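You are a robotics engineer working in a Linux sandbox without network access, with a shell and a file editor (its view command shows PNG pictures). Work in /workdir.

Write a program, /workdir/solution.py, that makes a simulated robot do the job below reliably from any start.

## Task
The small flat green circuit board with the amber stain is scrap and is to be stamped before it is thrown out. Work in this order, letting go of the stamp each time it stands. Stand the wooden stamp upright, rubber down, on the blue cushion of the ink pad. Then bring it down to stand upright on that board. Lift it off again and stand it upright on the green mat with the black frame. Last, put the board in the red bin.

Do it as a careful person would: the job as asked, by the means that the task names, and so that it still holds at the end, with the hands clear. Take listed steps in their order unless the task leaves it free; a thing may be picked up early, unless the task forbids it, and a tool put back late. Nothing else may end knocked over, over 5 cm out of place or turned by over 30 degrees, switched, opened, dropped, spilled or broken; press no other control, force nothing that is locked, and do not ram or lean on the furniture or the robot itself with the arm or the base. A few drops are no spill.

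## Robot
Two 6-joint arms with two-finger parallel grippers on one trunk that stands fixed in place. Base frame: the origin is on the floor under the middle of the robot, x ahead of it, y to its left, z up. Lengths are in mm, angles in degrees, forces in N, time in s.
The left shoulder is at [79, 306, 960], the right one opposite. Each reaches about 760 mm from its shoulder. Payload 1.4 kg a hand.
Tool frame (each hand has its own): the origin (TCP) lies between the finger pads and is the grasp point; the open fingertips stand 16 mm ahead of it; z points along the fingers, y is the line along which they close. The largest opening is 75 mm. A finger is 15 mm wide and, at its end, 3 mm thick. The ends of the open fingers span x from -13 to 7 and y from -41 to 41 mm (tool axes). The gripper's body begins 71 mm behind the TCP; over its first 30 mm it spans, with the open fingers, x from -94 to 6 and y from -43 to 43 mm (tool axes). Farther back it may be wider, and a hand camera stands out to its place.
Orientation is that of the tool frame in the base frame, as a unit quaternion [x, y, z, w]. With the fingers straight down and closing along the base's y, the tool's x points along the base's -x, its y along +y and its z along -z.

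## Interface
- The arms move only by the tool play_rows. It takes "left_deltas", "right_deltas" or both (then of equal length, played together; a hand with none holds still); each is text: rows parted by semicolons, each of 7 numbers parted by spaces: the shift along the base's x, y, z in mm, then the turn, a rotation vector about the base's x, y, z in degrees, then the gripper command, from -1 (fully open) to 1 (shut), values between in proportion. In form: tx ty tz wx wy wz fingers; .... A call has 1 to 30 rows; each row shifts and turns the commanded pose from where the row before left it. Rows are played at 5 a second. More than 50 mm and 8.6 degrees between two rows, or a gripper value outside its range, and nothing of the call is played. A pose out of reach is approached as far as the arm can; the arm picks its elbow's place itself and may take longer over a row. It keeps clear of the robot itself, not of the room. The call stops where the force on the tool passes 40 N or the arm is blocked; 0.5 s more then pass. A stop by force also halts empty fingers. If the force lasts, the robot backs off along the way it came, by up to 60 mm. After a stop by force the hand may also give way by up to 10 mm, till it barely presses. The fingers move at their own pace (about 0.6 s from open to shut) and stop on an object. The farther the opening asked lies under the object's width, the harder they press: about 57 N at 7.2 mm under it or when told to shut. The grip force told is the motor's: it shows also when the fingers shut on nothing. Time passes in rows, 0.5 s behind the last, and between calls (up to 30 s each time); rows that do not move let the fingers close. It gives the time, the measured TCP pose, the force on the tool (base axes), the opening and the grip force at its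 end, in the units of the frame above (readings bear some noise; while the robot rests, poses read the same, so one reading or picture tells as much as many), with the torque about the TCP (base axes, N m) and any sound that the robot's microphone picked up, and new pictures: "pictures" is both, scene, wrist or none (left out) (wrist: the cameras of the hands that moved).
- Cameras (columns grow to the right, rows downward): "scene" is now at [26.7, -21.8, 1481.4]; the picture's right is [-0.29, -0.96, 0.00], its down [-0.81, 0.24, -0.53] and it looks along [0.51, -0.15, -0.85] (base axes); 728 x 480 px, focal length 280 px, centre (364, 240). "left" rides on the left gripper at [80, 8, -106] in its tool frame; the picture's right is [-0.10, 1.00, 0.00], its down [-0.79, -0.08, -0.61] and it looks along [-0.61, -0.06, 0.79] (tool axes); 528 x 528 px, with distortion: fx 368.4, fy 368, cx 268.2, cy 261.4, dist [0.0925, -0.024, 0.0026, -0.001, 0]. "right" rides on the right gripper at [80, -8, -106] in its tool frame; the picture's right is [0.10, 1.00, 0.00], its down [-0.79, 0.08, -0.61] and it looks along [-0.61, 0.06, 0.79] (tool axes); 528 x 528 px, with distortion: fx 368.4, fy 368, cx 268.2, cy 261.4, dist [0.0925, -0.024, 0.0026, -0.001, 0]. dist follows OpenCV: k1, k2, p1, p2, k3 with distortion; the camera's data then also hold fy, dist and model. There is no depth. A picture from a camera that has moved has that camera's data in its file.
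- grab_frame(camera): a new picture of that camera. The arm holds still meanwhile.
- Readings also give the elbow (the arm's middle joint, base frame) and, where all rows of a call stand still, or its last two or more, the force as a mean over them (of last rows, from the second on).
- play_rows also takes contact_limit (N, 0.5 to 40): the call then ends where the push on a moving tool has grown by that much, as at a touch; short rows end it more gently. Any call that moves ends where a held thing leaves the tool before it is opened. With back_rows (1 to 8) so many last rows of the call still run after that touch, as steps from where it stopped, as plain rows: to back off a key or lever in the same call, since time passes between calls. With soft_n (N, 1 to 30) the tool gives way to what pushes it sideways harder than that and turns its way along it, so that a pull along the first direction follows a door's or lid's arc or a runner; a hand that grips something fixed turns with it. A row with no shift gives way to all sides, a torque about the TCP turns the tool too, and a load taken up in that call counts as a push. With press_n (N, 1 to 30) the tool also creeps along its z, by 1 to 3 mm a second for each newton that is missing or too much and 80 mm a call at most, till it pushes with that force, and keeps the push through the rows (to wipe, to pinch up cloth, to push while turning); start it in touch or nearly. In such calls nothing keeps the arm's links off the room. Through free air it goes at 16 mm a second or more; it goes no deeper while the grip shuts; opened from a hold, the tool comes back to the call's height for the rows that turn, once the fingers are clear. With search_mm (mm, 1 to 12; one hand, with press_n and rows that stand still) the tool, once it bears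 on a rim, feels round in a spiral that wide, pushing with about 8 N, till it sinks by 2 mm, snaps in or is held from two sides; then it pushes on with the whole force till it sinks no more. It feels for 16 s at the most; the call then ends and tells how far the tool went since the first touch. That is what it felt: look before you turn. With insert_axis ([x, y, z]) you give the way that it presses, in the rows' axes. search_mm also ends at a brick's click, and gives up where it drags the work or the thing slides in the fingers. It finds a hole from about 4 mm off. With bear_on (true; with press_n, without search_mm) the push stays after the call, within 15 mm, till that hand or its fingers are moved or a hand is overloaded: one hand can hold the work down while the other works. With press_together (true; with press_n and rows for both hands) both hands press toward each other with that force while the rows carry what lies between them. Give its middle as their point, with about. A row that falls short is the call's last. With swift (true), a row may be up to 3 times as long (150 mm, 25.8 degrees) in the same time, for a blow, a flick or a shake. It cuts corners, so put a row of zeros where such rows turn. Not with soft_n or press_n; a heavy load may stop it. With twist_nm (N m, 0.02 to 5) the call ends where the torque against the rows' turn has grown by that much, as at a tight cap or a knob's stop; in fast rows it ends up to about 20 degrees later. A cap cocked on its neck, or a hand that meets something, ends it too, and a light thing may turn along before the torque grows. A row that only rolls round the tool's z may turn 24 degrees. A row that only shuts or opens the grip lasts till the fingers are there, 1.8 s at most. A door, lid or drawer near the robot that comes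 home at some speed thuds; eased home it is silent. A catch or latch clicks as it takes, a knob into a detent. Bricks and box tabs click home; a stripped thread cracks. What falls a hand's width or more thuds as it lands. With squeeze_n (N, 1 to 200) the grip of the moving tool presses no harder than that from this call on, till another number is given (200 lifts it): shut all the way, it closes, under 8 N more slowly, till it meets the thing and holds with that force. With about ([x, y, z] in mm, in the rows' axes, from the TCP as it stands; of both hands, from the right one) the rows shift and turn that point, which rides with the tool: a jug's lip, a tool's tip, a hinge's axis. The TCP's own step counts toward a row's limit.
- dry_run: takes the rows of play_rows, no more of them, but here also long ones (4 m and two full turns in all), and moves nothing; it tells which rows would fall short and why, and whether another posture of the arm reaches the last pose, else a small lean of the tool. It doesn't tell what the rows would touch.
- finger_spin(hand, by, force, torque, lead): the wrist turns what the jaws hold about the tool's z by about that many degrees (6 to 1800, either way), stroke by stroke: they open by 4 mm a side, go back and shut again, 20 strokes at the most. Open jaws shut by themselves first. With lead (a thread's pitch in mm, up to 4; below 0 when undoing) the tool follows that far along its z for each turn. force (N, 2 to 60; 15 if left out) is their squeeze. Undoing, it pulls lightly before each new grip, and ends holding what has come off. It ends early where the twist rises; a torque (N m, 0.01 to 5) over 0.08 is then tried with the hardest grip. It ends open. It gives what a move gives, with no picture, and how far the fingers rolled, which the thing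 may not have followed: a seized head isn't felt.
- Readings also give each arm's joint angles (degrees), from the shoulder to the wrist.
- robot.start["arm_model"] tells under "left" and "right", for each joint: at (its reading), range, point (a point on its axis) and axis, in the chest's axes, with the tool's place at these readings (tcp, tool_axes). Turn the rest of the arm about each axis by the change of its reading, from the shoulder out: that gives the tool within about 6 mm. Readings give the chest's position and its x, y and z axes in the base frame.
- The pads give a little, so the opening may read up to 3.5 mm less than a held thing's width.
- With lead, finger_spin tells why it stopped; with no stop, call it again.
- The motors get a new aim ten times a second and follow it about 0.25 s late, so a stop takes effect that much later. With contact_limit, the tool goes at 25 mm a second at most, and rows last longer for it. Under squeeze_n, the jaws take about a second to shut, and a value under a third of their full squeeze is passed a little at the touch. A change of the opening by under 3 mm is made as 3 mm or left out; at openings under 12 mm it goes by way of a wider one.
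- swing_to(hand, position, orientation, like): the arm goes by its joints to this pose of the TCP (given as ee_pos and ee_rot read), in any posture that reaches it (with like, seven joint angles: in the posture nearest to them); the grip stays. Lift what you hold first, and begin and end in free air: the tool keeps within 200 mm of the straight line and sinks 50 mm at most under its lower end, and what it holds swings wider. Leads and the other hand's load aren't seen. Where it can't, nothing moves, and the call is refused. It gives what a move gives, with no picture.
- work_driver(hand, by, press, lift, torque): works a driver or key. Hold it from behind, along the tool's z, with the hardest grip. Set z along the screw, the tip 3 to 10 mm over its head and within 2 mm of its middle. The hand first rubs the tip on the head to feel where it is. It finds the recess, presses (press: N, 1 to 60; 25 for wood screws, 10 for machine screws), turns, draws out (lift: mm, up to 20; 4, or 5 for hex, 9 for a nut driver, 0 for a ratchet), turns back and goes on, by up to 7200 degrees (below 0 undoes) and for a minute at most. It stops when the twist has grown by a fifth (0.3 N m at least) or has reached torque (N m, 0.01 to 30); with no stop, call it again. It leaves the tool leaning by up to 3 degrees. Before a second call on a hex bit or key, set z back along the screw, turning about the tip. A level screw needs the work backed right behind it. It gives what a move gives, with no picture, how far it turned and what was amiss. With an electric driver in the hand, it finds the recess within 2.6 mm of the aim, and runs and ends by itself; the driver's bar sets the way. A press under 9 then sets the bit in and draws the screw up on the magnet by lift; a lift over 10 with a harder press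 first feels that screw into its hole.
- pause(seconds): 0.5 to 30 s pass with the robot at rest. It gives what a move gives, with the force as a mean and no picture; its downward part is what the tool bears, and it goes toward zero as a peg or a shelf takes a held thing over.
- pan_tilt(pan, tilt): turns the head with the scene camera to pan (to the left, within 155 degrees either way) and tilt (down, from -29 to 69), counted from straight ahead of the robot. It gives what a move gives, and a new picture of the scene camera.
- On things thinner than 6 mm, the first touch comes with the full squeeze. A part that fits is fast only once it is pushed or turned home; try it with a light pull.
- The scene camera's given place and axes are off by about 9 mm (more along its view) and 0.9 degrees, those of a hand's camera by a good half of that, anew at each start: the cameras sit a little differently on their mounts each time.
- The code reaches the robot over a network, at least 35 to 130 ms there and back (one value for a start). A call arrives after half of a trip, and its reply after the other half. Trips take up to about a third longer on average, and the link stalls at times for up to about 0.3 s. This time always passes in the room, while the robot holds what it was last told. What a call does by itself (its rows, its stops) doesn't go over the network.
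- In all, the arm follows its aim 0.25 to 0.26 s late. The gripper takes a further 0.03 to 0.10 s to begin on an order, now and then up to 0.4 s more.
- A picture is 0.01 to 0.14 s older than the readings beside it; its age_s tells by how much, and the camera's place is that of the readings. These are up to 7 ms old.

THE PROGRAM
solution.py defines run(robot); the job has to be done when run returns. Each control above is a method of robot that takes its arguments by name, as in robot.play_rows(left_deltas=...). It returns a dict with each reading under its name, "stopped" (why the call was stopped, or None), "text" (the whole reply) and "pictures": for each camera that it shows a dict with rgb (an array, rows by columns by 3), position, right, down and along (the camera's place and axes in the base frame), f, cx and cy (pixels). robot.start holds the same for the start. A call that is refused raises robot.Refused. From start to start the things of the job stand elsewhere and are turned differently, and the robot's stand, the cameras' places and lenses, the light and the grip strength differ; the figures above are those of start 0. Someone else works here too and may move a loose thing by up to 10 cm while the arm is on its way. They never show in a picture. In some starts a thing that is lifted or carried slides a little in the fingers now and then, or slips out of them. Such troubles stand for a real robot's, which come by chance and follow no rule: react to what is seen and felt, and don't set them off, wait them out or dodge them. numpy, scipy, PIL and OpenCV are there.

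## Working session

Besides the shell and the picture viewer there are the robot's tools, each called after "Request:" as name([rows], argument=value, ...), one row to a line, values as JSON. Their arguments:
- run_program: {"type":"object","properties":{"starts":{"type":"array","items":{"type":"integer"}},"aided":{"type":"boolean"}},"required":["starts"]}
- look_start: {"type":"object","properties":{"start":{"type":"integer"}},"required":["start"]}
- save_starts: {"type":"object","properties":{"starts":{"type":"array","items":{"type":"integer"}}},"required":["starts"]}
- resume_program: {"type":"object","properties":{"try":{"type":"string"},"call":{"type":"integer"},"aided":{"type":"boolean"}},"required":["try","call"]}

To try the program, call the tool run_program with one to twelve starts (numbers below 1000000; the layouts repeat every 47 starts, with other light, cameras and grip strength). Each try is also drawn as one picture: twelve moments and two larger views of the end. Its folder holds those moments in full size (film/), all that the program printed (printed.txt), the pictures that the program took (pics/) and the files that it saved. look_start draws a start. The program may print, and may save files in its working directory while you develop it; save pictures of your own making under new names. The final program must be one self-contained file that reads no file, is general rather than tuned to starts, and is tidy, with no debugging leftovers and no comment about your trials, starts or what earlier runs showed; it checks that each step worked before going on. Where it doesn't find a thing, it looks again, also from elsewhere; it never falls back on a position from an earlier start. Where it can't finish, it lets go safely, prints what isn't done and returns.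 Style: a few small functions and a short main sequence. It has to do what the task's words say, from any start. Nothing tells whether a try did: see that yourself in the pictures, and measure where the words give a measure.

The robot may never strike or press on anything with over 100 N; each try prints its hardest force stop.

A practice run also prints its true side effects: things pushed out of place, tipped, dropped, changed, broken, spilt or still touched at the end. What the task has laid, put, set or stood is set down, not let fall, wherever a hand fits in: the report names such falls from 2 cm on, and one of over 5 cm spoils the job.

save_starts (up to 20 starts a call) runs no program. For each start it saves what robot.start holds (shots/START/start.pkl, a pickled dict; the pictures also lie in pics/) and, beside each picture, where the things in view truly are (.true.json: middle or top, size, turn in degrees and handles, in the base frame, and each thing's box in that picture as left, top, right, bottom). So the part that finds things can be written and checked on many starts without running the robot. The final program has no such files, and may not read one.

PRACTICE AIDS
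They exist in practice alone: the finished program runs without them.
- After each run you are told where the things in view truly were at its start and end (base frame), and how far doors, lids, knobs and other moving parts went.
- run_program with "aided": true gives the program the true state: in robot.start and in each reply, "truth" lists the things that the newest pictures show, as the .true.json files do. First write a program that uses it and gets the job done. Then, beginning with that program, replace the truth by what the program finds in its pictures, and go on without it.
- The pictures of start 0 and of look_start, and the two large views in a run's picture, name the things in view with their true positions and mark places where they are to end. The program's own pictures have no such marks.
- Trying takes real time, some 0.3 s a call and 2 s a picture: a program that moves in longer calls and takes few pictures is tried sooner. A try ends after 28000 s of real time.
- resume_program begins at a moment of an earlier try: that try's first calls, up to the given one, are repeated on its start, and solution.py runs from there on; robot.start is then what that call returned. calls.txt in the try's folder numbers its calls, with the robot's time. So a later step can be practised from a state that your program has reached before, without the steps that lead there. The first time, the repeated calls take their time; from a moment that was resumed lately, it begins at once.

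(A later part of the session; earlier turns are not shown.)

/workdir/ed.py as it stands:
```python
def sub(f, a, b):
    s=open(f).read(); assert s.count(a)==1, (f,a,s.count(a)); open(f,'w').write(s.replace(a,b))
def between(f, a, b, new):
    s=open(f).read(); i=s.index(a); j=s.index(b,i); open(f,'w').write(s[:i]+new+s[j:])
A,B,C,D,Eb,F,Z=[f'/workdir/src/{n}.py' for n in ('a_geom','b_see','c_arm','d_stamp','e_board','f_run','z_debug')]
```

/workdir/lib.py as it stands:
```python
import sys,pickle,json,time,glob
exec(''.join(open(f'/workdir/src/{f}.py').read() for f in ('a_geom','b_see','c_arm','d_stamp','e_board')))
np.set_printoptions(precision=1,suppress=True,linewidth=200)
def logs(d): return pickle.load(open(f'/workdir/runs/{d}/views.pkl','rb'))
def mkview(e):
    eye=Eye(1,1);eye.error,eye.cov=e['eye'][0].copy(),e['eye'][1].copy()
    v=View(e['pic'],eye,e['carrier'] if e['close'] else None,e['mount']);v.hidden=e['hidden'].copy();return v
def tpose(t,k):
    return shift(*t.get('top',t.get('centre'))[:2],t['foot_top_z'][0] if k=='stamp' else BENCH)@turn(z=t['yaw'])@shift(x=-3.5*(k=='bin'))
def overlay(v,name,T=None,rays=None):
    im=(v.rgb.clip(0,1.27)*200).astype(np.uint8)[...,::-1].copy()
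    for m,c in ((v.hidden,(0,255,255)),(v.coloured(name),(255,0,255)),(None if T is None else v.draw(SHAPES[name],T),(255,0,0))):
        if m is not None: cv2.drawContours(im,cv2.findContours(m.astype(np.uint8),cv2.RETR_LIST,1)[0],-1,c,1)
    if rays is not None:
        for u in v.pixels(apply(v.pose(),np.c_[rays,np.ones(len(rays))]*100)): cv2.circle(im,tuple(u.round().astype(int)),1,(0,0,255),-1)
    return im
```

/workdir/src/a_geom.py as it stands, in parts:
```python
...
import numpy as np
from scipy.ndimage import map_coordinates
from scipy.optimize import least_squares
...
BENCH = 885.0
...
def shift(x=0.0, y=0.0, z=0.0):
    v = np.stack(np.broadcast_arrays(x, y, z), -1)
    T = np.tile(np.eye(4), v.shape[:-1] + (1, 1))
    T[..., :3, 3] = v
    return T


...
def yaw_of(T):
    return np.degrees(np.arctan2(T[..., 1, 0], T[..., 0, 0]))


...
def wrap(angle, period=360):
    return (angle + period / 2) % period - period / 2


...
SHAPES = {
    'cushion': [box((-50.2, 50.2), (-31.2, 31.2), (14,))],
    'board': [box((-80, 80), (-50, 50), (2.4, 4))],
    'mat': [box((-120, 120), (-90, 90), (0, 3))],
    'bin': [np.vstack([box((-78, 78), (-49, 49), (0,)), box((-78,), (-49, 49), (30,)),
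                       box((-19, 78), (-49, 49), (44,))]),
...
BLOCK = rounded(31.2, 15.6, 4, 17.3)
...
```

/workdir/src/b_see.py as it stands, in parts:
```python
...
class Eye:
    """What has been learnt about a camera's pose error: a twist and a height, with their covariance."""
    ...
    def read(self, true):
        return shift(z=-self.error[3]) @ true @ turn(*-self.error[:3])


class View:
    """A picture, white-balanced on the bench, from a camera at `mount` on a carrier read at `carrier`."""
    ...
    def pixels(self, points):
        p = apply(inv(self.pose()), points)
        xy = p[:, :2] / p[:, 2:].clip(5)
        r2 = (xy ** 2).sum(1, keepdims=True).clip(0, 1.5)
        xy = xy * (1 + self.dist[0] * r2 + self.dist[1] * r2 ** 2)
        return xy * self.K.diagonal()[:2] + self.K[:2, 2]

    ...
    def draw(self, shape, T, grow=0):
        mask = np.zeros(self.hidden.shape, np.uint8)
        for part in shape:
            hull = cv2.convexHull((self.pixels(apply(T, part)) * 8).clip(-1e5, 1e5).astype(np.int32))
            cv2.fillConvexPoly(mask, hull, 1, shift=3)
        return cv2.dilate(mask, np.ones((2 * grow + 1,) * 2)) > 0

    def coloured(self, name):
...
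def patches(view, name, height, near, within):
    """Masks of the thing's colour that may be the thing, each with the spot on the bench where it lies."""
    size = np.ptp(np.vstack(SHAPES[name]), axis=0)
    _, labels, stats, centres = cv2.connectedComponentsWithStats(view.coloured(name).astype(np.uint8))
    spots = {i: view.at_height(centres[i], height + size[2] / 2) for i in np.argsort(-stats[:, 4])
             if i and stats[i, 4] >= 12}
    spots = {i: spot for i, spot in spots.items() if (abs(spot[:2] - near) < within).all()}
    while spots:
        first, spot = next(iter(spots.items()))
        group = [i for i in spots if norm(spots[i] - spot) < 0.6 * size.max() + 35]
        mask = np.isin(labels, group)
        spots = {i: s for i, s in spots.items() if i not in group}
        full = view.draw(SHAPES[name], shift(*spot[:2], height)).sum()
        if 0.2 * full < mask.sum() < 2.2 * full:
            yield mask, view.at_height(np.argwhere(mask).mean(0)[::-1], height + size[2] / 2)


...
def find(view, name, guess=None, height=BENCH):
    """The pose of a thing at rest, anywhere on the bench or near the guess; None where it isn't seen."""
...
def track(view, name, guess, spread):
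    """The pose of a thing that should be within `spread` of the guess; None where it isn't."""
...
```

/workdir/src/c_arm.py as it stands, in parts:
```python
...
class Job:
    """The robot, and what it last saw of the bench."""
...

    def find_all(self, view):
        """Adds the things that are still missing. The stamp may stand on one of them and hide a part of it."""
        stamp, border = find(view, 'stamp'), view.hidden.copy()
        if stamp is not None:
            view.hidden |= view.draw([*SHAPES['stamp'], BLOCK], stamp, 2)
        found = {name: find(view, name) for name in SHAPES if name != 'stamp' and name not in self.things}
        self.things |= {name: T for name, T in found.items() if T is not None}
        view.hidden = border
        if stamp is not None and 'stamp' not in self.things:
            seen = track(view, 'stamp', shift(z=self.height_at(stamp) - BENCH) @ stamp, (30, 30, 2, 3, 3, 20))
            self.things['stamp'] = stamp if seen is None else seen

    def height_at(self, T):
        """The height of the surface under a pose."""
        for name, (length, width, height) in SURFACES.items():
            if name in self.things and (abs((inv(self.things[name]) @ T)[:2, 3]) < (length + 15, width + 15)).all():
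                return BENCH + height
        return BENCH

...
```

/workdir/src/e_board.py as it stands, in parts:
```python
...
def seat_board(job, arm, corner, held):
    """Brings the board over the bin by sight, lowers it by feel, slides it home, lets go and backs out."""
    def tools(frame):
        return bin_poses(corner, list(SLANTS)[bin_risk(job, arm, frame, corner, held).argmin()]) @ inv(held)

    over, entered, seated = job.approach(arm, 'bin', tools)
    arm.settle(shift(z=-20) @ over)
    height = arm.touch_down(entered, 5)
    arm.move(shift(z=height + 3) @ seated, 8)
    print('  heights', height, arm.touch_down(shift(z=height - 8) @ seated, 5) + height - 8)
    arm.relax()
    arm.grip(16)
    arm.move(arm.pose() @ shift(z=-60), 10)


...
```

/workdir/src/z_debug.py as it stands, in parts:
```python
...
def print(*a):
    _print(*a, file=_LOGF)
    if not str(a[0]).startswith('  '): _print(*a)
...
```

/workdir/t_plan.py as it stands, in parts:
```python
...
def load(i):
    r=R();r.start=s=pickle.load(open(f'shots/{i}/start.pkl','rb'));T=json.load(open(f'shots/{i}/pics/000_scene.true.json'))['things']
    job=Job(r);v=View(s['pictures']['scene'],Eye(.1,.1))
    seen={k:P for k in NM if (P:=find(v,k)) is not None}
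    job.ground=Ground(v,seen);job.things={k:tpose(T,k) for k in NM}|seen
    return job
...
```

Request:
run_program(starts=[45,4,5,6,7,8,11,12], aided=true)

```text
start 45: the program ran to its end; ended at 330 s after 175 calls; force stops 0; side effects: none; picture: runs/018_start45/film.png
truly, at the start (base frame, mm): rubber stamp middle [452.0, 480.0, 924.0], turned -111.0 degrees; ink pad top [553.0, 487.0, 899.0], turned 178.0 degrees; freshly soldered board middle [494.0, 99.0, 887.0], turned 113.0 degrees; cleaning jig middle [790.0, 100.0, 889.0], turned -90.0 degrees; red reject bin top [530.0, -144.0, 888.0], turned 79.0 degrees; red reject bin middle [530.0, -143.0, 907.0], turned 79.0 degrees; ink pad middle [552.0, 451.0, 893.0], turned 178.0 degrees; driver spindle middle [755.0, -255.0, 916.0], slid to -0.0 (shut 0.0, open 8.0)
truly, at the end (base frame, mm): rubber stamp middle [774.0, 101.0, 927.0], turned 94.0 degrees; ink pad top [553.0, 487.0, 899.0], turned 178.0 degrees; freshly soldered board middle [530.0, -145.0, 924.0], turned 79.0 degrees; cleaning jig middle [790.0, 100.0, 889.0], turned -90.0 degrees; ink pad middle [552.0, 451.0, 893.0], turned 178.0 degrees
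truly, parts that move: driver spindle slides from 0 (shut) to 8 (open) mm: -0 at the start, -0 to -0 on the way, -0 at the end; conveyor main switch turns from -45 (shut) to 45 (open) degrees: 45 at the start, 45 to 45 on the way, 45 at the end; green send button slides from 0 (shut) to 4 (open) mm: -0 at the start, -0 to -0 on the way, -0 at the end; red stop button slides from 0 (shut) to 4 (open) mm: -0 at the start, -0 to -0 on the way, -0 at the end; blue return button slides from 0 (shut) to 4 (open) mm: -0 at the start, -0 to -0 on the way, -0 at the end; bowl feeder switch turns from -12 (shut) to 12 (open) degrees: -12 at the start, -12 to -12 on the way, -12 at the end; feed rate dial turns from -45 (shut) to 45 (open) degrees: -45 at the start, -45 to -45 on the way, -45 at the end; hexagon socket turns from 0 (shut) to 360 (open) degrees: 0 at the start, 0 to 0 on the way, 0 at the end
Done.
end t 329.6 calls 175 cpu 60

start 4: the program ran to its end; ended at 339 s after 188 calls; force stops 0; side effects: none; picture: runs/018_start4/film.png
truly, at the start (base frame, mm): rubber stamp middle [450.0, 231.0, 924.0], turned -145.0 degrees; ink pad top [503.0, 40.0, 899.0], turned 7.0 degrees; freshly soldered board middle [512.0, -178.0, 887.0], turned 177.0 degrees; cleaning jig middle [690.0, -200.0, 889.0], turned -90.0 degrees; red reject bin middle [465.0, -480.0, 907.0], turned -62.0 degrees; route card middle [620.0, 250.0, 886.0], turned -90.0 degrees; ink pad middle [498.0, 76.0, 893.0], turned 7.0 degrees; grey screw dish middle [660.0, -430.0, 892.0], turned -90.0 degrees; hexagon socket middle [655.0, -531.0, 916.0], turned to 0.0 degrees (shut 0.0, open 360.0); driver spindle middle [655.0, -555.0, 916.0], slid to -0.0 (shut 0.0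, open 8.0); antistatic brush middle [640.0, 73.0, 902.0], turned -80.0 degrees
truly, at the end (base frame, mm): rubber stamp middle [696.0, -196.0, 927.0], turned 89.0 degrees; ink pad top [503.0, 40.0, 899.0], turned 7.0 degrees; freshly soldered board middle [462.0, -471.0, 924.0], turned 115.0 degrees; cleaning jig middle [690.0, -200.0, 889.0], turned -90.0 degrees; red reject bin top [463.0, -481.0, 888.0], turned -63.0 degrees; red reject bin middle [464.0, -482.0, 907.0], turned -63.0 degrees
truly, parts that move: hexagon socket turns from 0 (shut) to 360 (open) degrees: 0 at the start, 0 to 0 on the way, 0 at the end; driver spindle slides from 0 (shut) to 8 (open) mm: -0 at the start, -0 to -0 on the way, -0 at the end; conveyor main switch turns from -45 (shut) to 45 (open) degrees: 45 at the start, 45 to 45 on the way, 45 at the end; bowl feeder switch turns from -12 (shut) to 12 (open) degrees: -12 at the start, -12 to -12 on the way, -12 at the end; green send button slides from 0 (shut) to 4 (open) mm: -0 at the start, -0 to -0 on the way, -0 at the end; feed rate dial turns from -45 (shut) to 45 (open) degrees: -45 at the start, -45 to -45 on the way, -45 at the end; red stop button slides from 0 (shut) to 4 (open) mm: -0 at the start, -0 to -0 on the way, -0 at the end; blue return button slides from 0 (shut) to 4 (open) mm: -0 at the start, -0 to -0 on the way, -0 at the end
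Setback: the board is not where it was.
Done.
end t 338.5 calls 188 cpu 60

start 5: the program ran to its end; ended at 351 s after 209 calls; force stops 0; side effects: none; picture: runs/018_start5/film.png
truly, at the start (base frame, mm): rubber stamp middle [429.0, 181.0, 924.0], turned -27.0 degrees; ink pad top [433.0, 43.0, 899.0], turned 176.0 degrees; freshly soldered board middle [400.0, -188.0, 887.0], turned 60.0 degrees; cleaning jig middle [690.0, -300.0, 889.0], turned -90.0 degrees; red reject bin top [400.0, -557.0, 888.0], turned -107.0 degrees; red reject bin middle [400.0, -558.0, 907.0], turned -107.0 degrees; route card middle [620.0, 150.0, 886.0], turned -90.0 degrees; ink pad middle [431.0, 7.0, 893.0], turned 176.0 degrees; grey screw dish middle [660.0, -530.0, 892.0], turned -90.0 degrees; antistatic brush middle [590.0, -70.0, 902.0], turned -80.0 degrees; hexagon socket middle [655.0, -631.0, 916.0], turned to 0.0 degrees (shut 0.0, open 360.0)
truly, at the end (base frame, mm): rubber stamp middle [698.0, -310.0, 927.0], turned 91.0 degrees; ink pad top [433.0, 43.0, 899.0], turned 176.0 degrees; freshly soldered board middle [407.0, -552.0, 923.0], turned 75.0 degrees; cleaning jig middle [690.0, -300.0, 889.0], turned -90.0 degrees; red reject bin top [407.0, -562.0, 888.0], turned -105.0 degrees; red reject bin middle [406.0, -564.0, 907.0], turned -105.0 degrees
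truly, parts that move: hexagon socket turns from 0 (shut) to 360 (open) degrees: 0 at the start, 0 to 0 on the way, 0 at the end; conveyor main switch turns from -45 (shut) to 45 (open) degrees: 45 at the start, 45 to 45 on the way, 45 at the end; blue return button slides from 0 (shut) to 4 (open) mm: -0 at the start, -0 to -0 on the way, -0 at the end; red stop button slides from 0 (shut) to 4 (open) mm: -0 at the start, -0 to -0 on the way, -0 at the end; green send button slides from 0 (shut) to 4 (open) mm: -0 at the start, -0 to -0 on the way, -0 at the end; bowl feeder switch turns from -12 (shut) to 12 (open) degrees: -12 at the start, -12 to -12 on the way, -12 at the end; feed rate dial turns from -45 (shut) to 45 (open) degrees: -45 at the start, -45 to -45 on the way, -45 at the end; driver spindle slides from 0 (shut) to 8 (open) mm: -0 at the start, -0 to -0 on the way, -0 at the end
Done.
end t 351.3 calls 209 cpu 44

start 6: the program ran to its end; ended at 309 s after 167 calls; force stops 0; side effects: none; picture: runs/018_start6/film.png
truly, at the start (base frame, mm): rubber stamp middle [527.0, 335.0, 924.0], turned -23.0 degrees; ink pad top [543.0, 113.0, 899.0], turned 90.0 degrees; freshly soldered board middle [431.0, -64.0, 887.0], turned 39.0 degrees; cleaning jig middle [690.0, -100.0, 889.0], turned -90.0 degrees; red reject bin top [463.0, -267.0, 888.0], turned 118.0 degrees; red reject bin middle [462.0, -266.0, 907.0], turned 118.0 degrees; route card middle [620.0, 350.0, 886.0], turned -90.0 degrees; ink pad middle [507.0, 113.0, 893.0], turned 90.0 degrees; hexagon socket middle [655.0, -431.0, 916.0], turned to 0.0 degrees (shut 0.0, open 360.0); grey screw dish middle [660.0, -330.0, 892.0], turned -90.0 degrees;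 driver spindle middle [655.0, -455.0, 916.0], slid to -0.0 (shut 0.0, open 8.0); antistatic brush middle [640.0, 194.0, 902.0], turned -80.0 degrees; amber standoff driver middle [673.0, -570.0, 913.0], turned -180.0 degrees
truly, at the end (base frame, mm): rubber stamp middle [696.0, -101.0, 927.0], turned -109.0 degrees; ink pad top [543.0, 113.0, 899.0], turned 90.0 degrees; freshly soldered board middle [468.0, -266.0, 924.0], turned -62.0 degrees; cleaning jig middle [690.0, -100.0, 889.0], turned -90.0 degrees; red reject bin middle [471.0, -266.0, 907.0], turned 118.0 degrees
truly, parts that move: hexagon socket turns from 0 (shut) to 360 (open) degrees: 0 at the start, 0 to 0 on the way, 0 at the end; driver spindle slides from 0 (shut) to 8 (open) mm: -0 at the start, -0 to -0 on the way, -0 at the end; feed rate dial turns from -45 (shut) to 45 (open) degrees: -45 at the start, -45 to -45 on the way, -45 at the end; conveyor main switch turns from -45 (shut) to 45 (open) degrees: 45 at the start, 45 to 45 on the way, 45 at the end; red stop button slides from 0 (shut) to 4 (open) mm: -0 at the start, -0 to -0 on the way, -0 at the end; green send button slides from 0 (shut) to 4 (open) mm: -0 at the start, -0 to -0 on the way, -0 at the end; blue return button slides from 0 (shut) to 4 (open) mm: -0 at the start, -0 to -0 on the way, -0 at the end; bowl feeder switch turns from -12 (shut) to 12 (open) degrees: -12 at the start, -12 to -12 on the way, -12 at the end
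Done.
end t 308.7 calls 167 cpu 53

start 7: the program ran to its end; ended at 292 s after 157 calls; force stops 0; side effects: none; picture: runs/018_start7/film.png
truly, at the start (base frame, mm): rubber stamp middle [497.0, 525.0, 924.0], turned -111.0 degrees; ink pad top [408.0, 240.0, 899.0], turned -34.0 degrees; freshly soldered board middle [436.0, 84.0, 887.0], turned -89.0 degrees; cleaning jig middle [690.0, 100.0, 889.0], turned -90.0 degrees; red reject bin top [508.0, -198.0, 888.0], turned -132.0 degrees; red reject bin middle [507.0, -199.0, 907.0], turned -132.0 degrees; route card middle [620.0, 550.0, 886.0], turned -90.0 degrees; amber standoff driver middle [673.0, -370.0, 913.0], turned -180.0 degrees; ink pad middle [428.0, 270.0, 893.0], turned -34.0 degrees; driver spindle middle [655.0, -255.0, 916.0], slid to -0.0 (shut 0.0, open 8.0); hexagon socket middle [655.0, -231.0, 916.0], turned to 0.0 degrees (shut 0.0, open 360.0); antistatic brush middle [593.0, 330.0, 902.0], turned -80.0 degrees; grey screw dish middle [660.0, -130.0, 892.0], turned -90.0 degrees
truly, at the end (base frame, mm): rubber stamp middle [690.0, 94.0, 927.0], turned 88.0 degrees; ink pad top [408.0, 240.0, 899.0], turned -34.0 degrees; freshly soldered board middle [524.0, -190.0, 924.0], turned -136.0 degrees; cleaning jig middle [690.0, 100.0, 889.0], turned -90.0 degrees; ink pad middle [428.0, 270.0, 893.0], turned -34.0 degrees
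truly, parts that move: driver spindle slides from 0 (shut) to 8 (open) mm: -0 at the start, -0 to -0 on the way, -0 at the end; hexagon socket turns from 0 (shut) to 360 (open) degrees: 0 at the start, 0 to 0 on the way, 0 at the end; conveyor main switch turns from -45 (shut) to 45 (open) degrees: 45 at the start, 45 to 45 on the way, 45 at the end; green send button slides from 0 (shut) to 4 (open) mm: -0 at the start, -0 to -0 on the way, -0 at the end; red stop button slides from 0 (shut) to 4 (open) mm: -0 at the start, -0 to -0 on the way, -0 at the end; blue return button slides from 0 (shut) to 4 (open) mm: -0 at the start, -0 to -0 on the way, -0 at the end; bowl feeder switch turns from -12 (shut) to 12 (open) degrees: -12 at the start, -12 to -12 on the way, -12 at the end; feed rate dial turns from -45 (shut) to 45 (open) degrees: -45 at the start, -45 to -45 on the way, -45 at the end
Done.
end t 291.6 calls 157 cpu 51

start 8: the program ran to its end; ended at 295 s after 169 calls; force stops 0; side effects: none; picture: runs/018_start8/film.png
truly, at the start (base frame, mm): rubber stamp middle [416.0, 226.0, 924.0], turned 169.0 degrees; ink pad top [434.0, 3.0, 899.0], turned -4.0 degrees; freshly soldered board middle [510.0, -221.0, 887.0], turned 82.0 degrees; cleaning jig middle [740.0, -250.0, 889.0], turned -90.0 degrees; red reject bin middle [482.0, -441.0, 907.0], turned 54.0 degrees; ink pad middle [436.0, 39.0, 893.0], turned -4.0 degrees; route card middle [670.0, 200.0, 886.0], turned -90.0 degrees; grey screw dish middle [710.0, -480.0, 892.0], turned -90.0 degrees
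truly, at the end (base frame, mm): rubber stamp middle [728.0, -252.0, 927.0], turned 92.0 degrees; ink pad top [434.0, 3.0, 899.0], turned -4.0 degrees; freshly soldered board middle [484.0, -451.0, 923.0], turned 53.0 degrees; cleaning jig middle [740.0, -250.0, 889.0], turned -90.0 degrees; red reject bin top [491.0, -442.0, 888.0], turned 53.0 degrees; red reject bin middle [492.0, -441.0, 907.0], turned 53.0 degrees
truly, parts that move: hexagon socket turns from 0 (shut) to 360 (open) degrees: 0 at the start, 0 to 0 on the way, 0 at the end; driver spindle slides from 0 (shut) to 8 (open) mm: -0 at the start, -0 to -0 on the way, -0 at the end; feed rate dial turns from -45 (shut) to 45 (open) degrees: -45 at the start, -45 to -45 on the way, -45 at the end; conveyor main switch turns from -45 (shut) to 45 (open) degrees: 45 at the start, 45 to 45 on the way, 45 at the end
Setback: the board is not where it was.
Done.
end t 294.6 calls 167 cpu 54

start 11: the program ran to its end; ended at 302 s after 162 calls; force stops 0; side effects: none; picture: runs/018_start11/film.png
truly, at the start (base frame, mm): rubber stamp middle [525.0, 286.0, 924.0], turned 76.0 degrees; ink pad top [427.0, 138.0, 899.0], turned -81.0 degrees; freshly soldered board middle [393.0, -14.0, 887.0], turned -157.0 degrees; cleaning jig middle [690.0, -50.0, 889.0], turned -90.0 degrees; red reject bin top [506.0, -305.0, 888.0], turned 177.0 degrees; red reject bin middle [505.0, -305.0, 907.0], turned 177.0 degrees; ink pad middle [463.0, 143.0, 893.0], turned -81.0 degrees; route card middle [620.0, 400.0, 886.0], turned -90.0 degrees; hexagon socket middle [655.0, -381.0, 916.0], turned to 0.0 degrees (shut 0.0, open 360.0); driver spindle middle [655.0, -405.0, 916.0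], slid to -0.0 (shut 0.0, open 8.0); grey screw dish middle [660.0, -280.0, 892.0], turned -90.0 degrees; amber standoff driver middle [673.0, -520.0, 913.0], turned -180.0 degrees; antistatic brush middle [640.0, 151.0, 902.0], turned -80.0 degrees
truly, at the end (base frame, mm): rubber stamp middle [675.0, -56.0, 927.0], turned 75.0 degrees; ink pad top [427.0, 137.0, 899.0], turned -81.0 degrees; freshly soldered board middle [514.0, -308.0, 925.0], turned 177.0 degrees; cleaning jig middle [690.0, -50.0, 889.0], turned -90.0 degrees; red reject bin middle [513.0, -315.0, 907.0], turned 174.0 degrees
truly, parts that move: hexagon socket turns from 0 (shut) to 360 (open) degrees: 0 at the start, 0 to 0 on the way, 0 at the end; driver spindle slides from 0 (shut) to 8 (open) mm: -0 at the start, -0 to -0 on the way, -0 at the end; conveyor main switch turns from -45 (shut) to 45 (open) degrees: 45 at the start, 45 to 45 on the way, 45 at the end; green send button slides from 0 (shut) to 4 (open) mm: -0 at the start, -0 to -0 on the way, -0 at the end; red stop button slides from 0 (shut) to 4 (open) mm: -0 at the start, -0 to -0 on the way, -0 at the end; blue return button slides from 0 (shut) to 4 (open) mm: -0 at the start, -0 to -0 on the way, -0 at the end; feed rate dial turns from -45 (shut) to 45 (open) degrees: -45 at the start, -45 to -45 on the way, -45 at the end; bowl feeder switch turns from -12 (shut) to 12 (open) degrees: -12 at the start, -12 to -12 on the way, -12 at the end
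Done.
end t 302.3 calls 162 cpu 55

start 12: the program ran to its end; ended at 411 s after 217 calls; force stops 0; side effects: none; picture: runs/018_start12/film.png
truly, at the start (base frame, mm): rubber stamp middle [513.0, 281.0, 924.0], turned -86.0 degrees; ink pad top [429.0, 139.0, 899.0], turned 76.0 degrees; freshly soldered board middle [521.0, -96.0, 887.0], turned 5.0 degrees; cleaning jig middle [690.0, -100.0, 889.0], turned -90.0 degrees; red reject bin top [420.0, -294.0, 888.0], turned -25.0 degrees; red reject bin middle [421.0, -295.0, 907.0], turned -25.0 degrees; ink pad middle [394.0, 148.0, 893.0], turned 76.0 degrees; route card middle [620.0, 350.0, 886.0], turned -90.0 degrees; hexagon socket middle [655.0, -431.0, 916.0], turned to 0.0 degrees (shut 0.0, open 360.0); grey screw dish middle [660.0, -330.0, 892.0], turned -90.0 degrees; driver spindle middle [655.0, -455.0, 916.0], slid to -0.0 (shut 0.0, open 8.0); antistatic brush middle [640.0, 163.0, 902.0], turned -80.0 degrees; amber standoff driver middle [673.0, -570.0, 913.0], turned -180.0 degrees
truly, at the end (base frame, mm): rubber stamp middle [681.0, -112.0, 927.0], turned -130.0 degrees; ink pad top [429.0, 139.0, 899.0], turned 76.0 degrees; freshly soldered board middle [428.0, -297.0, 923.0], turned -31.0 degrees; cleaning jig middle [690.0, -100.0, 889.0], turned -90.0 degrees; red reject bin top [429.0, -310.0, 888.0], turned -30.0 degrees; red reject bin middle [430.0, -311.0, 907.0], turned -30.0 degrees
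truly, parts that move: hexagon socket turns from 0 (shut) to 360 (open) degrees: 0 at the start, 0 to 0 on the way, 0 at the end; driver spindle slides from 0 (shut) to 8 (open) mm: -0 at the start, -0 to -0 on the way, -0 at the end; conveyor main switch turns from -45 (shut) to 45 (open) degrees: 45 at the start, 45 to 45 on the way, 45 at the end; green send button slides from 0 (shut) to 4 (open) mm: -0 at the start, -0 to -0 on the way, -0 at the end; red stop button slides from 0 (shut) to 4 (open) mm: -0 at the start, -0 to -0 on the way, -0 at the end; blue return button slides from 0 (shut) to 4 (open) mm: -0 at the start, -0 to -0 on the way, -0 at the end; bowl feeder switch turns from -12 (shut) to 12 (open) degrees: -12 at the start, -12 to -12 on the way, -12 at the end; feed rate dial turns from -45 (shut) to 45 (open) degrees: -45 at the start, -45 to -45 on the way, -45 at the end
Setback: not seen: bin.
Setback: not seen: bin.
Setback: not seen: bin.
Setback: not seen: bin.
Setback: not seen: bin.
Not done: put the board in the bin.
end t 411.3 calls 217 cpu 92
```

```bash
cd /workdir; cat > t_sum.py <<'E'
import sys,os,re
for d in sorted(os.listdir('runs')):
    if not any(d.startswith(p) for p in sys.argv[1:]): continue
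    L=open(f'runs/{d}/log.txt').read().split('\n');o=[]
    for i,l in enumerate(L):
        w=l.split()
        if l.startswith('  goal'): o.append('t%+.0f'%float(w[-1]))
        if l.startswith('  stands'): o.append(w[1][0]+'%.0f'%float(w[-1]))
        if l.startswith('  TRUE'): o[-1]+='/%.0f'%float(w[3])+('' if w[-1]=='0' else '!tilt'+w[-1])
        if l.startswith('  slid '): o.append('S')
        if l.startswith('  heights'): o.append('h%.0f,%.0f'%(float(w[1]),float(w[2])))
        if l.startswith('  green') and int(w[1]): o.append('g%.2f'%(int(w[1])/int(w[2])))
        if l.startswith('Setback'): o.append('<%s @%s>'%(l[9:40],next(x.split()[0 if x[2]!=' ' else 1] for x in L[i::-1] if re.match(r' +>? ?\d+ ',x))))
        if l.startswith('  #'): o.append('#'+l[4:90])
        if l.startswith(('Not done','Trace')): o.append(l[:40])
    print(d,' '.join(o))
E
python t_sum.py 018; for s in 4 8; do grep -v '^   [>*]' runs/018_start$s/log.txt | grep -B4 Setback | cut -c1-170; done; grep '^   \*\|^   >.*\(seat_board\|touch_down\)' runs/018_start7/log.txt | tail -32 | cut -c1-150
```

```text
018_start11 t+2 c9/10 t-1 b31/32 t-6 m15/15 S h-7,-2 g0.53
018_start12 t+2 c13/13 t-2 b31/31 t-11 m14/12 S S h-10,-7 <not seen: bin. @187> <not seen: bin. @194> <not seen: bin. @201> <not seen: bin. @208> <not seen: bin. @215> Not done: put the board in the bin.
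018_start4 t+1 c15/16 t+1 b35/35 t-3 m35/30 <the board is not where it was. @128> S h-5,-3 g0.57
018_start45 t+1 c11/12 t-3 b23/31 t+11 m20/19 S h-3,1 g0.55
018_start5 t+3 c14/14 t-2 b30/30 t-9 m28/28 S S S S h-2,-3 g0.37
018_start6 t+1 c8/10 t-0 b26/27 t-8 m22/22 S h-4,-0 g0.56
018_start7 t-0 c6/11 t+2 b31/33 t-2 m36/36 S h-5,-4 g0.53
018_start8 t+0 c14/13 t-0 b29/29 t-9 m24/24 <the board is not where it was. @110> S h-5,-4 g0.32
  edge 0 296.0
  board plan: here 4.432257852404933e+17 there 0.1 0.03 inside 219 goal 34.0 0.0 0.0
  slide plan 1 0.16 0.0 0.0 50.0 15.0
  128 find board hand ov 0.99 [ 444.8 -107.   885. ] yaw -6 lean 0.0 err [3.8 6. ] 1 true z 885.0 tilt 0 [-0.4  3.6  0.1  0.5]
Setback: the board is not where it was.
  edge 0 357.5
  board plan: here 39644480313923.9 there 0.12 0.13 inside 158 goal 34.0 0.0 -20.0
  slide plan 1 0.15 0.0 0.0 0.0 20.0
  110 find board hand ov 0.99 [ 467.2 -192.   885. ] yaw 78 lean 0.0 err [4.2 1. ] -2 true z 885.0 tilt 0 [ 1.2 -2.2 -0.5  3.1]
Setback: the board is not where it was.
   * [([361.0, 86.0, 887.0], -119.0, 0, [885.0, 890.0]), ([507.0, -199.0, 907.0], -132.0, 0, [885.0, 929.0])]
   * [([368.0, 88.0, 914.0], -117.0, 20, [882.0, 945.0]), ([507.0, -199.0, 907.0], -132.0, 0, [885.0, 929.0])]
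   * [([367.0, 88.0, 914.0], -116.0, 20, [882.0, 946.0]), ([507.0, -199.0, 907.0], -132.0, 0, [885.0, 929.0])]
   * [([407.0, 90.0, 950.0], -117.0, 20, [918.0, 982.0]), ([507.0, -199.0, 907.0], -132.0, 0, [885.0, 929.0])]
   * [([486.0, -194.0, 974.0], -135.0, 32, [924.0, 1024.0]), ([507.0, -199.0, 907.0], -132.0, 0, [885.0, 929.0])]
   * [([488.0, -192.0, 973.0], -135.0, 31, [924.0, 1022.0]), ([507.0, -199.0, 907.0], -132.0, 0, [885.0, 929.0])]
   > 141 follow move touch_down [ 424.5 -212.5  981.2] lag [-1.1 -1.3  3.1 -0.1  0.2 -0.2] F [-1.1  0.5  1.9] w 3.8
   * [([487.0, -192.0, 944.0], -135.0, 31, [894.0, 993.0]), ([507.0, -199.0, 907.0], -132.0, 0, [885.0, 929.0])]
   > 142 follow move touch_down [ 424.7 -212.   973.5] lag [-0.9 -0.8  3.4 -0.1  0.2 -0. ] F [-0.2  0.6  1.7] w 3.8
   * [([487.0, -192.0, 936.0], -135.0, 31, [886.0, 985.0]), ([507.0, -199.0, 907.0], -132.0, 0, [885.0, 929.0])]
   > 143 follow move touch_down [ 425.6 -211.5  970.8] lag [ 0.  -0.3  4.7  0.3 -0.3 -0.1] F [-0.8  0.6  1.9] w 3.8
   * [([488.0, -191.0, 934.0], -135.0, 31, [885.0, 982.0]), ([507.0, -199.0, 907.0], -133.0, 0, [885.0, 929.0])]
   > 144 follow move touch_down [ 427.  -210.2  968.5] lag [ 1.4  1.   6.4  0.7 -0.8 -0.1] F [-1.7  0.   2. ] w 3.8
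   * [([490.0, -190.0, 933.0], -135.0, 30, [885.0, 980.0]), ([507.0, -199.0, 907.0], -133.0, 0, [885.0, 929.0])]
   > 145 follow move touch_down [ 428.3 -209.4  966.5] lag [ 2.7  1.8  8.4  0.9 -1.3 -0.1] F [ 0.3 -0.2  1.6] w 3.8
   * [([492.0, -189.0, 932.0], -135.0, 29, [885.0, 978.0]), ([507.0, -199.0, 907.0], -133.0, 0, [885.0, 929.0])]
   > 146 follow move touch_down [ 429.6 -208.8  964.7] lag [ 4.   2.4 10.6  1.2 -1.7 -0.3] F [-1.1 -0.2  2.7] w 3.8
   * [([494.0, -188.0, 931.0], -135.0, 29, [885.0, 976.0]), ([508.0, -199.0, 907.0], -133.0, 0, [885.0, 929.0])]
   > 147 follow move seat_board [ 451.8 -212.   953.5] lag [-0.2  1.   5.3  0.5 -0.5 -0.3] F [-1.1  0.   2. ] w 3.8
   * [([519.0, -190.0, 926.0], -135.0, 23, [888.0, 963.0]), ([522.0, -192.0, 907.0], -136.0, 0, [885.0, 929.0])]
   > 148 follow move touch_down [ 452.1 -212.   953.3] lag [ 0.1  1.   6.1  0.5 -0.5 -0.3] F [-1.8  0.4  2. ] w 3.8
   * [([519.0, -190.0, 926.0], -135.0, 22, [888.0, 963.0]), ([523.0, -192.0, 907.0], -136.0, 0, [885.0, 929.0])]
   > 149 follow move touch_down [ 454.5 -211.8  950. ] lag [ 2.5  1.2 10.8  0.9 -1.8 -0.2] F [-0.9  1.2  4. ] w 3.8
   * [([522.0, -190.0, 924.0], -135.0, 21, [889.0, 960.0]), ([526.0, -191.0, 907.0], -136.0, 0, [885.0, 929.0])]
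   > 150 follow move touch_down [ 456.1 -211.5  949. ] lag [ 4.1  1.5 13.8  0.9 -2.4 -0.4] F [-0.7  1.2  4.4] w 3.8
   * [([524.0, -190.0, 924.0], -136.0, 21, [890.0, 958.0]), ([528.0, -191.0, 907.0], -136.0, 0, [885.0, 929.0])]
   > 151 follow relax seat_board [ 456.2 -211.6  949.7] lag [ 0.1 -0.1  0.7  0.1 -0.1  0.1] F [ 0.   1.5 -0.1] w 3.8
   * [([524.0, -190.0, 924.0], -136.0, 20, [890.0, 958.0]), ([528.0, -191.0, 907.0], -136.0, 0, [885.0, 929.0])]
   > 152 grip seat_board bin_board [ 456.1 -211.6  949.6] lag [ 0.  -0.1  0.6 -0.  -0.1  0. ] F [0.7 0.8 0.4] w 16.4
   * [([524.0, -190.0, 924.0], -136.0, 18, [893.0, 955.0]), ([528.0, -191.0, 907.0], -136.0, 0, [885.0, 929.0])]
   > 153 follow move seat_board [ 405.9 -194.2  970.6] lag [ 2.9  0.5 -1.2  0.2  0.2  0.3] F [ 2.7  2.  -0.8] w 16.4
   * [([524.0, -190.0, 924.0], -136.0, 18, [893.0, 955.0]), ([528.0, -191.0, 907.0], -136.0, 0, [885.0, 929.0])]
```

```bash
cd /workdir; python - <<'E'
import cv2,numpy as np,glob
from lib import *
ims=[]
for s in (45,4,5,6,7,8,11,12):
    L=[e for e in logs(f'018_start{s}') if not e['close'] and abs(e['pic']['along'][1])<0.1]
    e=L[-1];v=mkview(e);t=[x['truth']['board'] for x in logs(f'018_start{s}') if x['truth']['board']][-1]
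    u=v.pixels(np.array([t['centre']]))[0].astype(int)
    ims.append(cv2.resize(e['pic']['rgb'][u[1]-45:u[1]+45,u[0]-60:u[0]+60,::-1],None,fx=2.5,fy=2.5,interpolation=cv2.INTER_CUBIC))
cv2.imwrite('v/a.png',np.vstack([np.hstack(ims[:4]),np.hstack(ims[4:])]))
E
```

```text
(no output)
```

View /workdir/v/a.png

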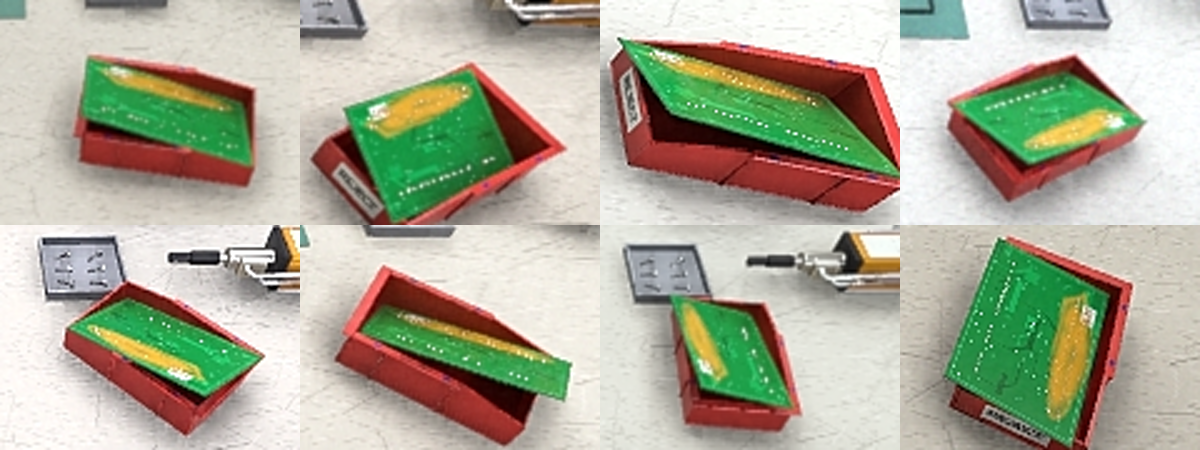

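```bash
cd /workdir; python - <<'E'
from ed import *
sub(B,"full = view.draw(SHAPES[name], shift(*spot[:2], height)).sum()","full = (view.draw(SHAPES[name], shift(*spot[:2], height)) & ~view.hidden).sum()")
between(C,"    def find_all","    def height_at",'''    def find_all(self, view):
        """Adds the things that are still missing. The stamp may hide a part of any, and the board one of the bin."""
        stamp, border = find(view, 'stamp'), view.hidden.copy()
        if stamp is not None:
            view.hidden |= view.draw([*SHAPES['stamp'], BLOCK], stamp, 2)
        for name in ('cushion', 'board', 'mat', 'bin'):
            if name == 'bin':
                view.hidden |= binary_dilation(view.coloured('board'), iterations=2)
            if name not in self.things and (T := find(view, name)) is not None:
                self.things[name] = T
        view.hidden = border
        if stamp is not None and 'stamp' not in self.things:
            seen = track(view, 'stamp', shift(z=self.height_at(stamp) - BENCH) @ stamp, (30, 30, 2, 3, 3, 20))
            self.things['stamp'] = stamp if seen is None else seen

''')
sub(A,"import map_coordinates","import binary_dilation, map_coordinates")
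sub(Eb,"shift(z=height + 3) @ seated","shift(z=height + 7) @ seated")
E
cat > t_bin.py <<'E'
from lib import *
import os
class R: pass
r=R();r.start=pickle.load(open('shots/0/start.pkl','rb'))
for d in sorted(os.listdir('runs')):
    if not any(d.startswith(p) for p in sys.argv[1:]): continue
    V=logs(d);L=[e for e in V if not e['close'] and e['name']=='bin'];o=[]
    for e in L[-5:] if d=='018_start12' else L[-1:]:
        job=Job(r);v=View(e['pic'],Eye(.1,.1));job.find_all(v);T=job.things.get('bin')
        if T is None: o.append(None);continue
        t=[x['truth']['bin'] for x in V if x['truth']['bin']][-1];P=tpose(t,'bin');ins=v.draw(SHAPES['bin'],T)
        o.append('%s %.0f g %.2f'%((T-P)[:2,3],wrap(yaw_of(T)-yaw_of(P)),(v.coloured('board')&ins).sum()/ins.sum()))
    print(d,o)
E
python t_bin.py 016 017 018;  grep -v '^   [>*]' runs/018_start5/log.txt | awk '/green/{f=1} f' | grep -v 'head ov' | cut -c1-150 | head -34
```

```text
016_start0 ['[14.  -1.1] 0 g 0.47']
016_start17 ['[-5.8 -0.8] -179 g 0.43']
016_start2 ['[ -6.4 -20.5] -1 g 0.00']
016_start3 ['[17.7 14.5] -1 g 0.33']
016_start30 ['[12.1 13.7] -180 g 0.54']
016_start45 ['[  6.6 -12.2] 1 g 0.00']
016_start46 ['[-11.7   1.9] 0 g 0.00']
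016_start9 ['[ 5.6 28.3] -1 g 0.00']
017_start2 ['[ -5.5 -21.3] -1 g 0.38']
017_start45 ['[  6.6 -12.2] 1 g 0.00']
017_start46 ['[-10.7   0.3] 0 g 0.61']
017_start9 ['[ 7.1 27.2] 180 g 0.39']
018_start11 ['[-5.6 27.6] 1 g 0.53']
018_start12 ['[-2.3 21.1] 0 g 0.69', '[-5.2 25. ] 0 g 0.68', '[ 6.9 10.8] 1 g 0.70', '[-7.3 22.5] 0 g 0.68', '[ 7.9 16.2] 1 g 0.70']
018_start4 ['[-28.4  31.2] 0 g 0.57']
018_start45 ['[  6.9 -13. ] 0 g 0.55']
018_start5 ['[ 8.1 -2.1] 0 g 0.37']
018_start6 ['[4.3 1. ] -0 g 0.56']
018_start7 ['[-5.  -8.9] -180 g 0.50']
018_start8 ['[-10.6  -6.9] 0 g 0.32']
  green 0 6339 0
  110 find bin hand ov 0.99 [ 406.6 -550.4  885.1] yaw -106 lean 0.0 err [5.7 4.2] 1 true z 885.0 tilt 0 [-1.6 -2.8  0.4  3.8]
  112 find board hand ov 0.99 [ 404.7 -188.7  885. ] yaw 61 lean 0.0 err [ 4.7 -0.7] 1 true z 885.0 tilt 0 [-1.3 -2.7  0.4  4.4]
  edge 43 320.7000000000003
  board plan: here 12929.91 there 0.16 0.54 inside 84 goal 30.0 -120.0 50.0
  slide plan 1 0.13 0.0 0.0 -50.0 10.0
  117 find board hand ov 0.99 [ 403.7 -193.3  885. ] yaw 61 lean 0.0 err [ 3.7 -5.3] 1 true z 885.0 tilt 0 [-2.9 -0.6  0.4  3.3]
  slid [ -48.6 -119.6   -1.1   -2.9   -8.    49.5] asked [ -53.2 -118.    -0.     0.    -0.    49.8]
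  131 find board hand ov 0.99 [ 365.1 -311.7  885. ] yaw 104 lean 0.0 err [4.1 2.3] 1 true z 885.0 tilt 0 [-1.8 -3.   0.4  3.4]
  edge 37 322.2000000000005
  board plan: here 13.65 there 0.12 0.23 inside 43 goal 30.0 60.0 10.0
  slide plan 1 0.1 0.0 0.0 -10.0 10.0
  135 find board hand ov 0.99 [ 363.4 -314.5  885. ] yaw 103 lean 0.0 err [ 2.4 -0.5] 0 true z 885.0 tilt 0 [-1.9 -2.7  0.4  2.6]
  slid [-5.9 62.3 -1.  -0.3 -5.2 10.3] asked [-11.2  60.   -0.   -0.   -0.   10.3]
  146 find board hand ov 0.99 [ 361.2 -250.1  885. ] yaw 113 lean 0.0 err [4.2 0.9] 1 true z 885.0 tilt 0 [-1.8 -2.8  0.4  3.4]
  edge 41 322.30000000000075
  board plan: here 0.58 there 0.11 0.14 inside 39 goal 30.0 -30.0 0.0
  slide plan 1 0.1 0.0 0.0 0.0 10.0
  150 find board hand ov 0.99 [ 360.5 -253.5  885. ] yaw 113 lean 0.0 err [ 3.5 -2.5] 1 true z 885.0 tilt 0 [-2.  -2.6  0.4  2.9]
  slid [ -1.7 -30.5  -0.6   0.5  -5.4   0.2] asked [ -8.2 -30.    0.    0.    0.    0.2]
  162 find board hand ov 0.99 [ 362.7 -280.8  885. ] yaw 113 lean 0.0 err [4.7 1.2] 0 true z 885.0 tilt 0 [-2.  -2.8  0.4  3.6]
  edge 44 321.70000000000095
  board plan: here 0.93 there 0.12 0.14 inside 41 goal 30.0 30.0 0.0
  slide plan 1 0.1 0.0 0.0 0.0 10.0
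  166 find board hand ov 0.99 [ 361.7 -282.   885. ] yaw 113 lean 0.0 err [3.7 0. ] 0 true z 885.0 tilt 0 [-1.8 -2.7  0.4  2.9]
  slid [-6.  31.2 -0.4  0.4 -3.9 -0.3] asked [-10.  30.  -0.  -0.  -0.  -0.]
  177 find board hand ov 0.99 [ 358.3 -248.7  885. ] yaw 113 lean 0.0 err [4.3 1.3] 0 true z 885.0 tilt 0 [-1.8 -2.9  0.4  3.4]
  edge 41 321.8000000000012
  board plan: here 0.35 there 0.11 0.14 inside 36 goal 30.0 -30.0 0.0
  179 find board hand ov 0.98 [ 372.4 -246.1  885. ] yaw 115 lean 0.0 err [18.4  3.9] 2 true z 885.0 tilt 0 [-1.7 -2.2  3.  -5.7]
  181 track board hand ov 0.99 [ 371.  -247.4  884.2] yaw 115 lean 0.3 err [17.   2.6] 2 true z 885.0 tilt 0 [-1.7 -2.2  3.  -5.7]
  in hand [ 1.3 -1.3 -1.1  1.6  2.  -2.4]
  192 find bin hand ov 0.98 [ 406.1 -558.   885.1] yaw -107 lean 0.0 err [ 5.1 -3.4] 0 true z 885.0 tilt 0 [ 0.1 -1.4  2.9  0.7]
  194 track bin hand ov 0.99 [ 406.8 -557.3  884.6] yaw -107 lean 0.7 err [ 5.8 -2.6] -0 true z 885.0 tilt 0 [ 0.1 -1.4  2.9  0.7]
```

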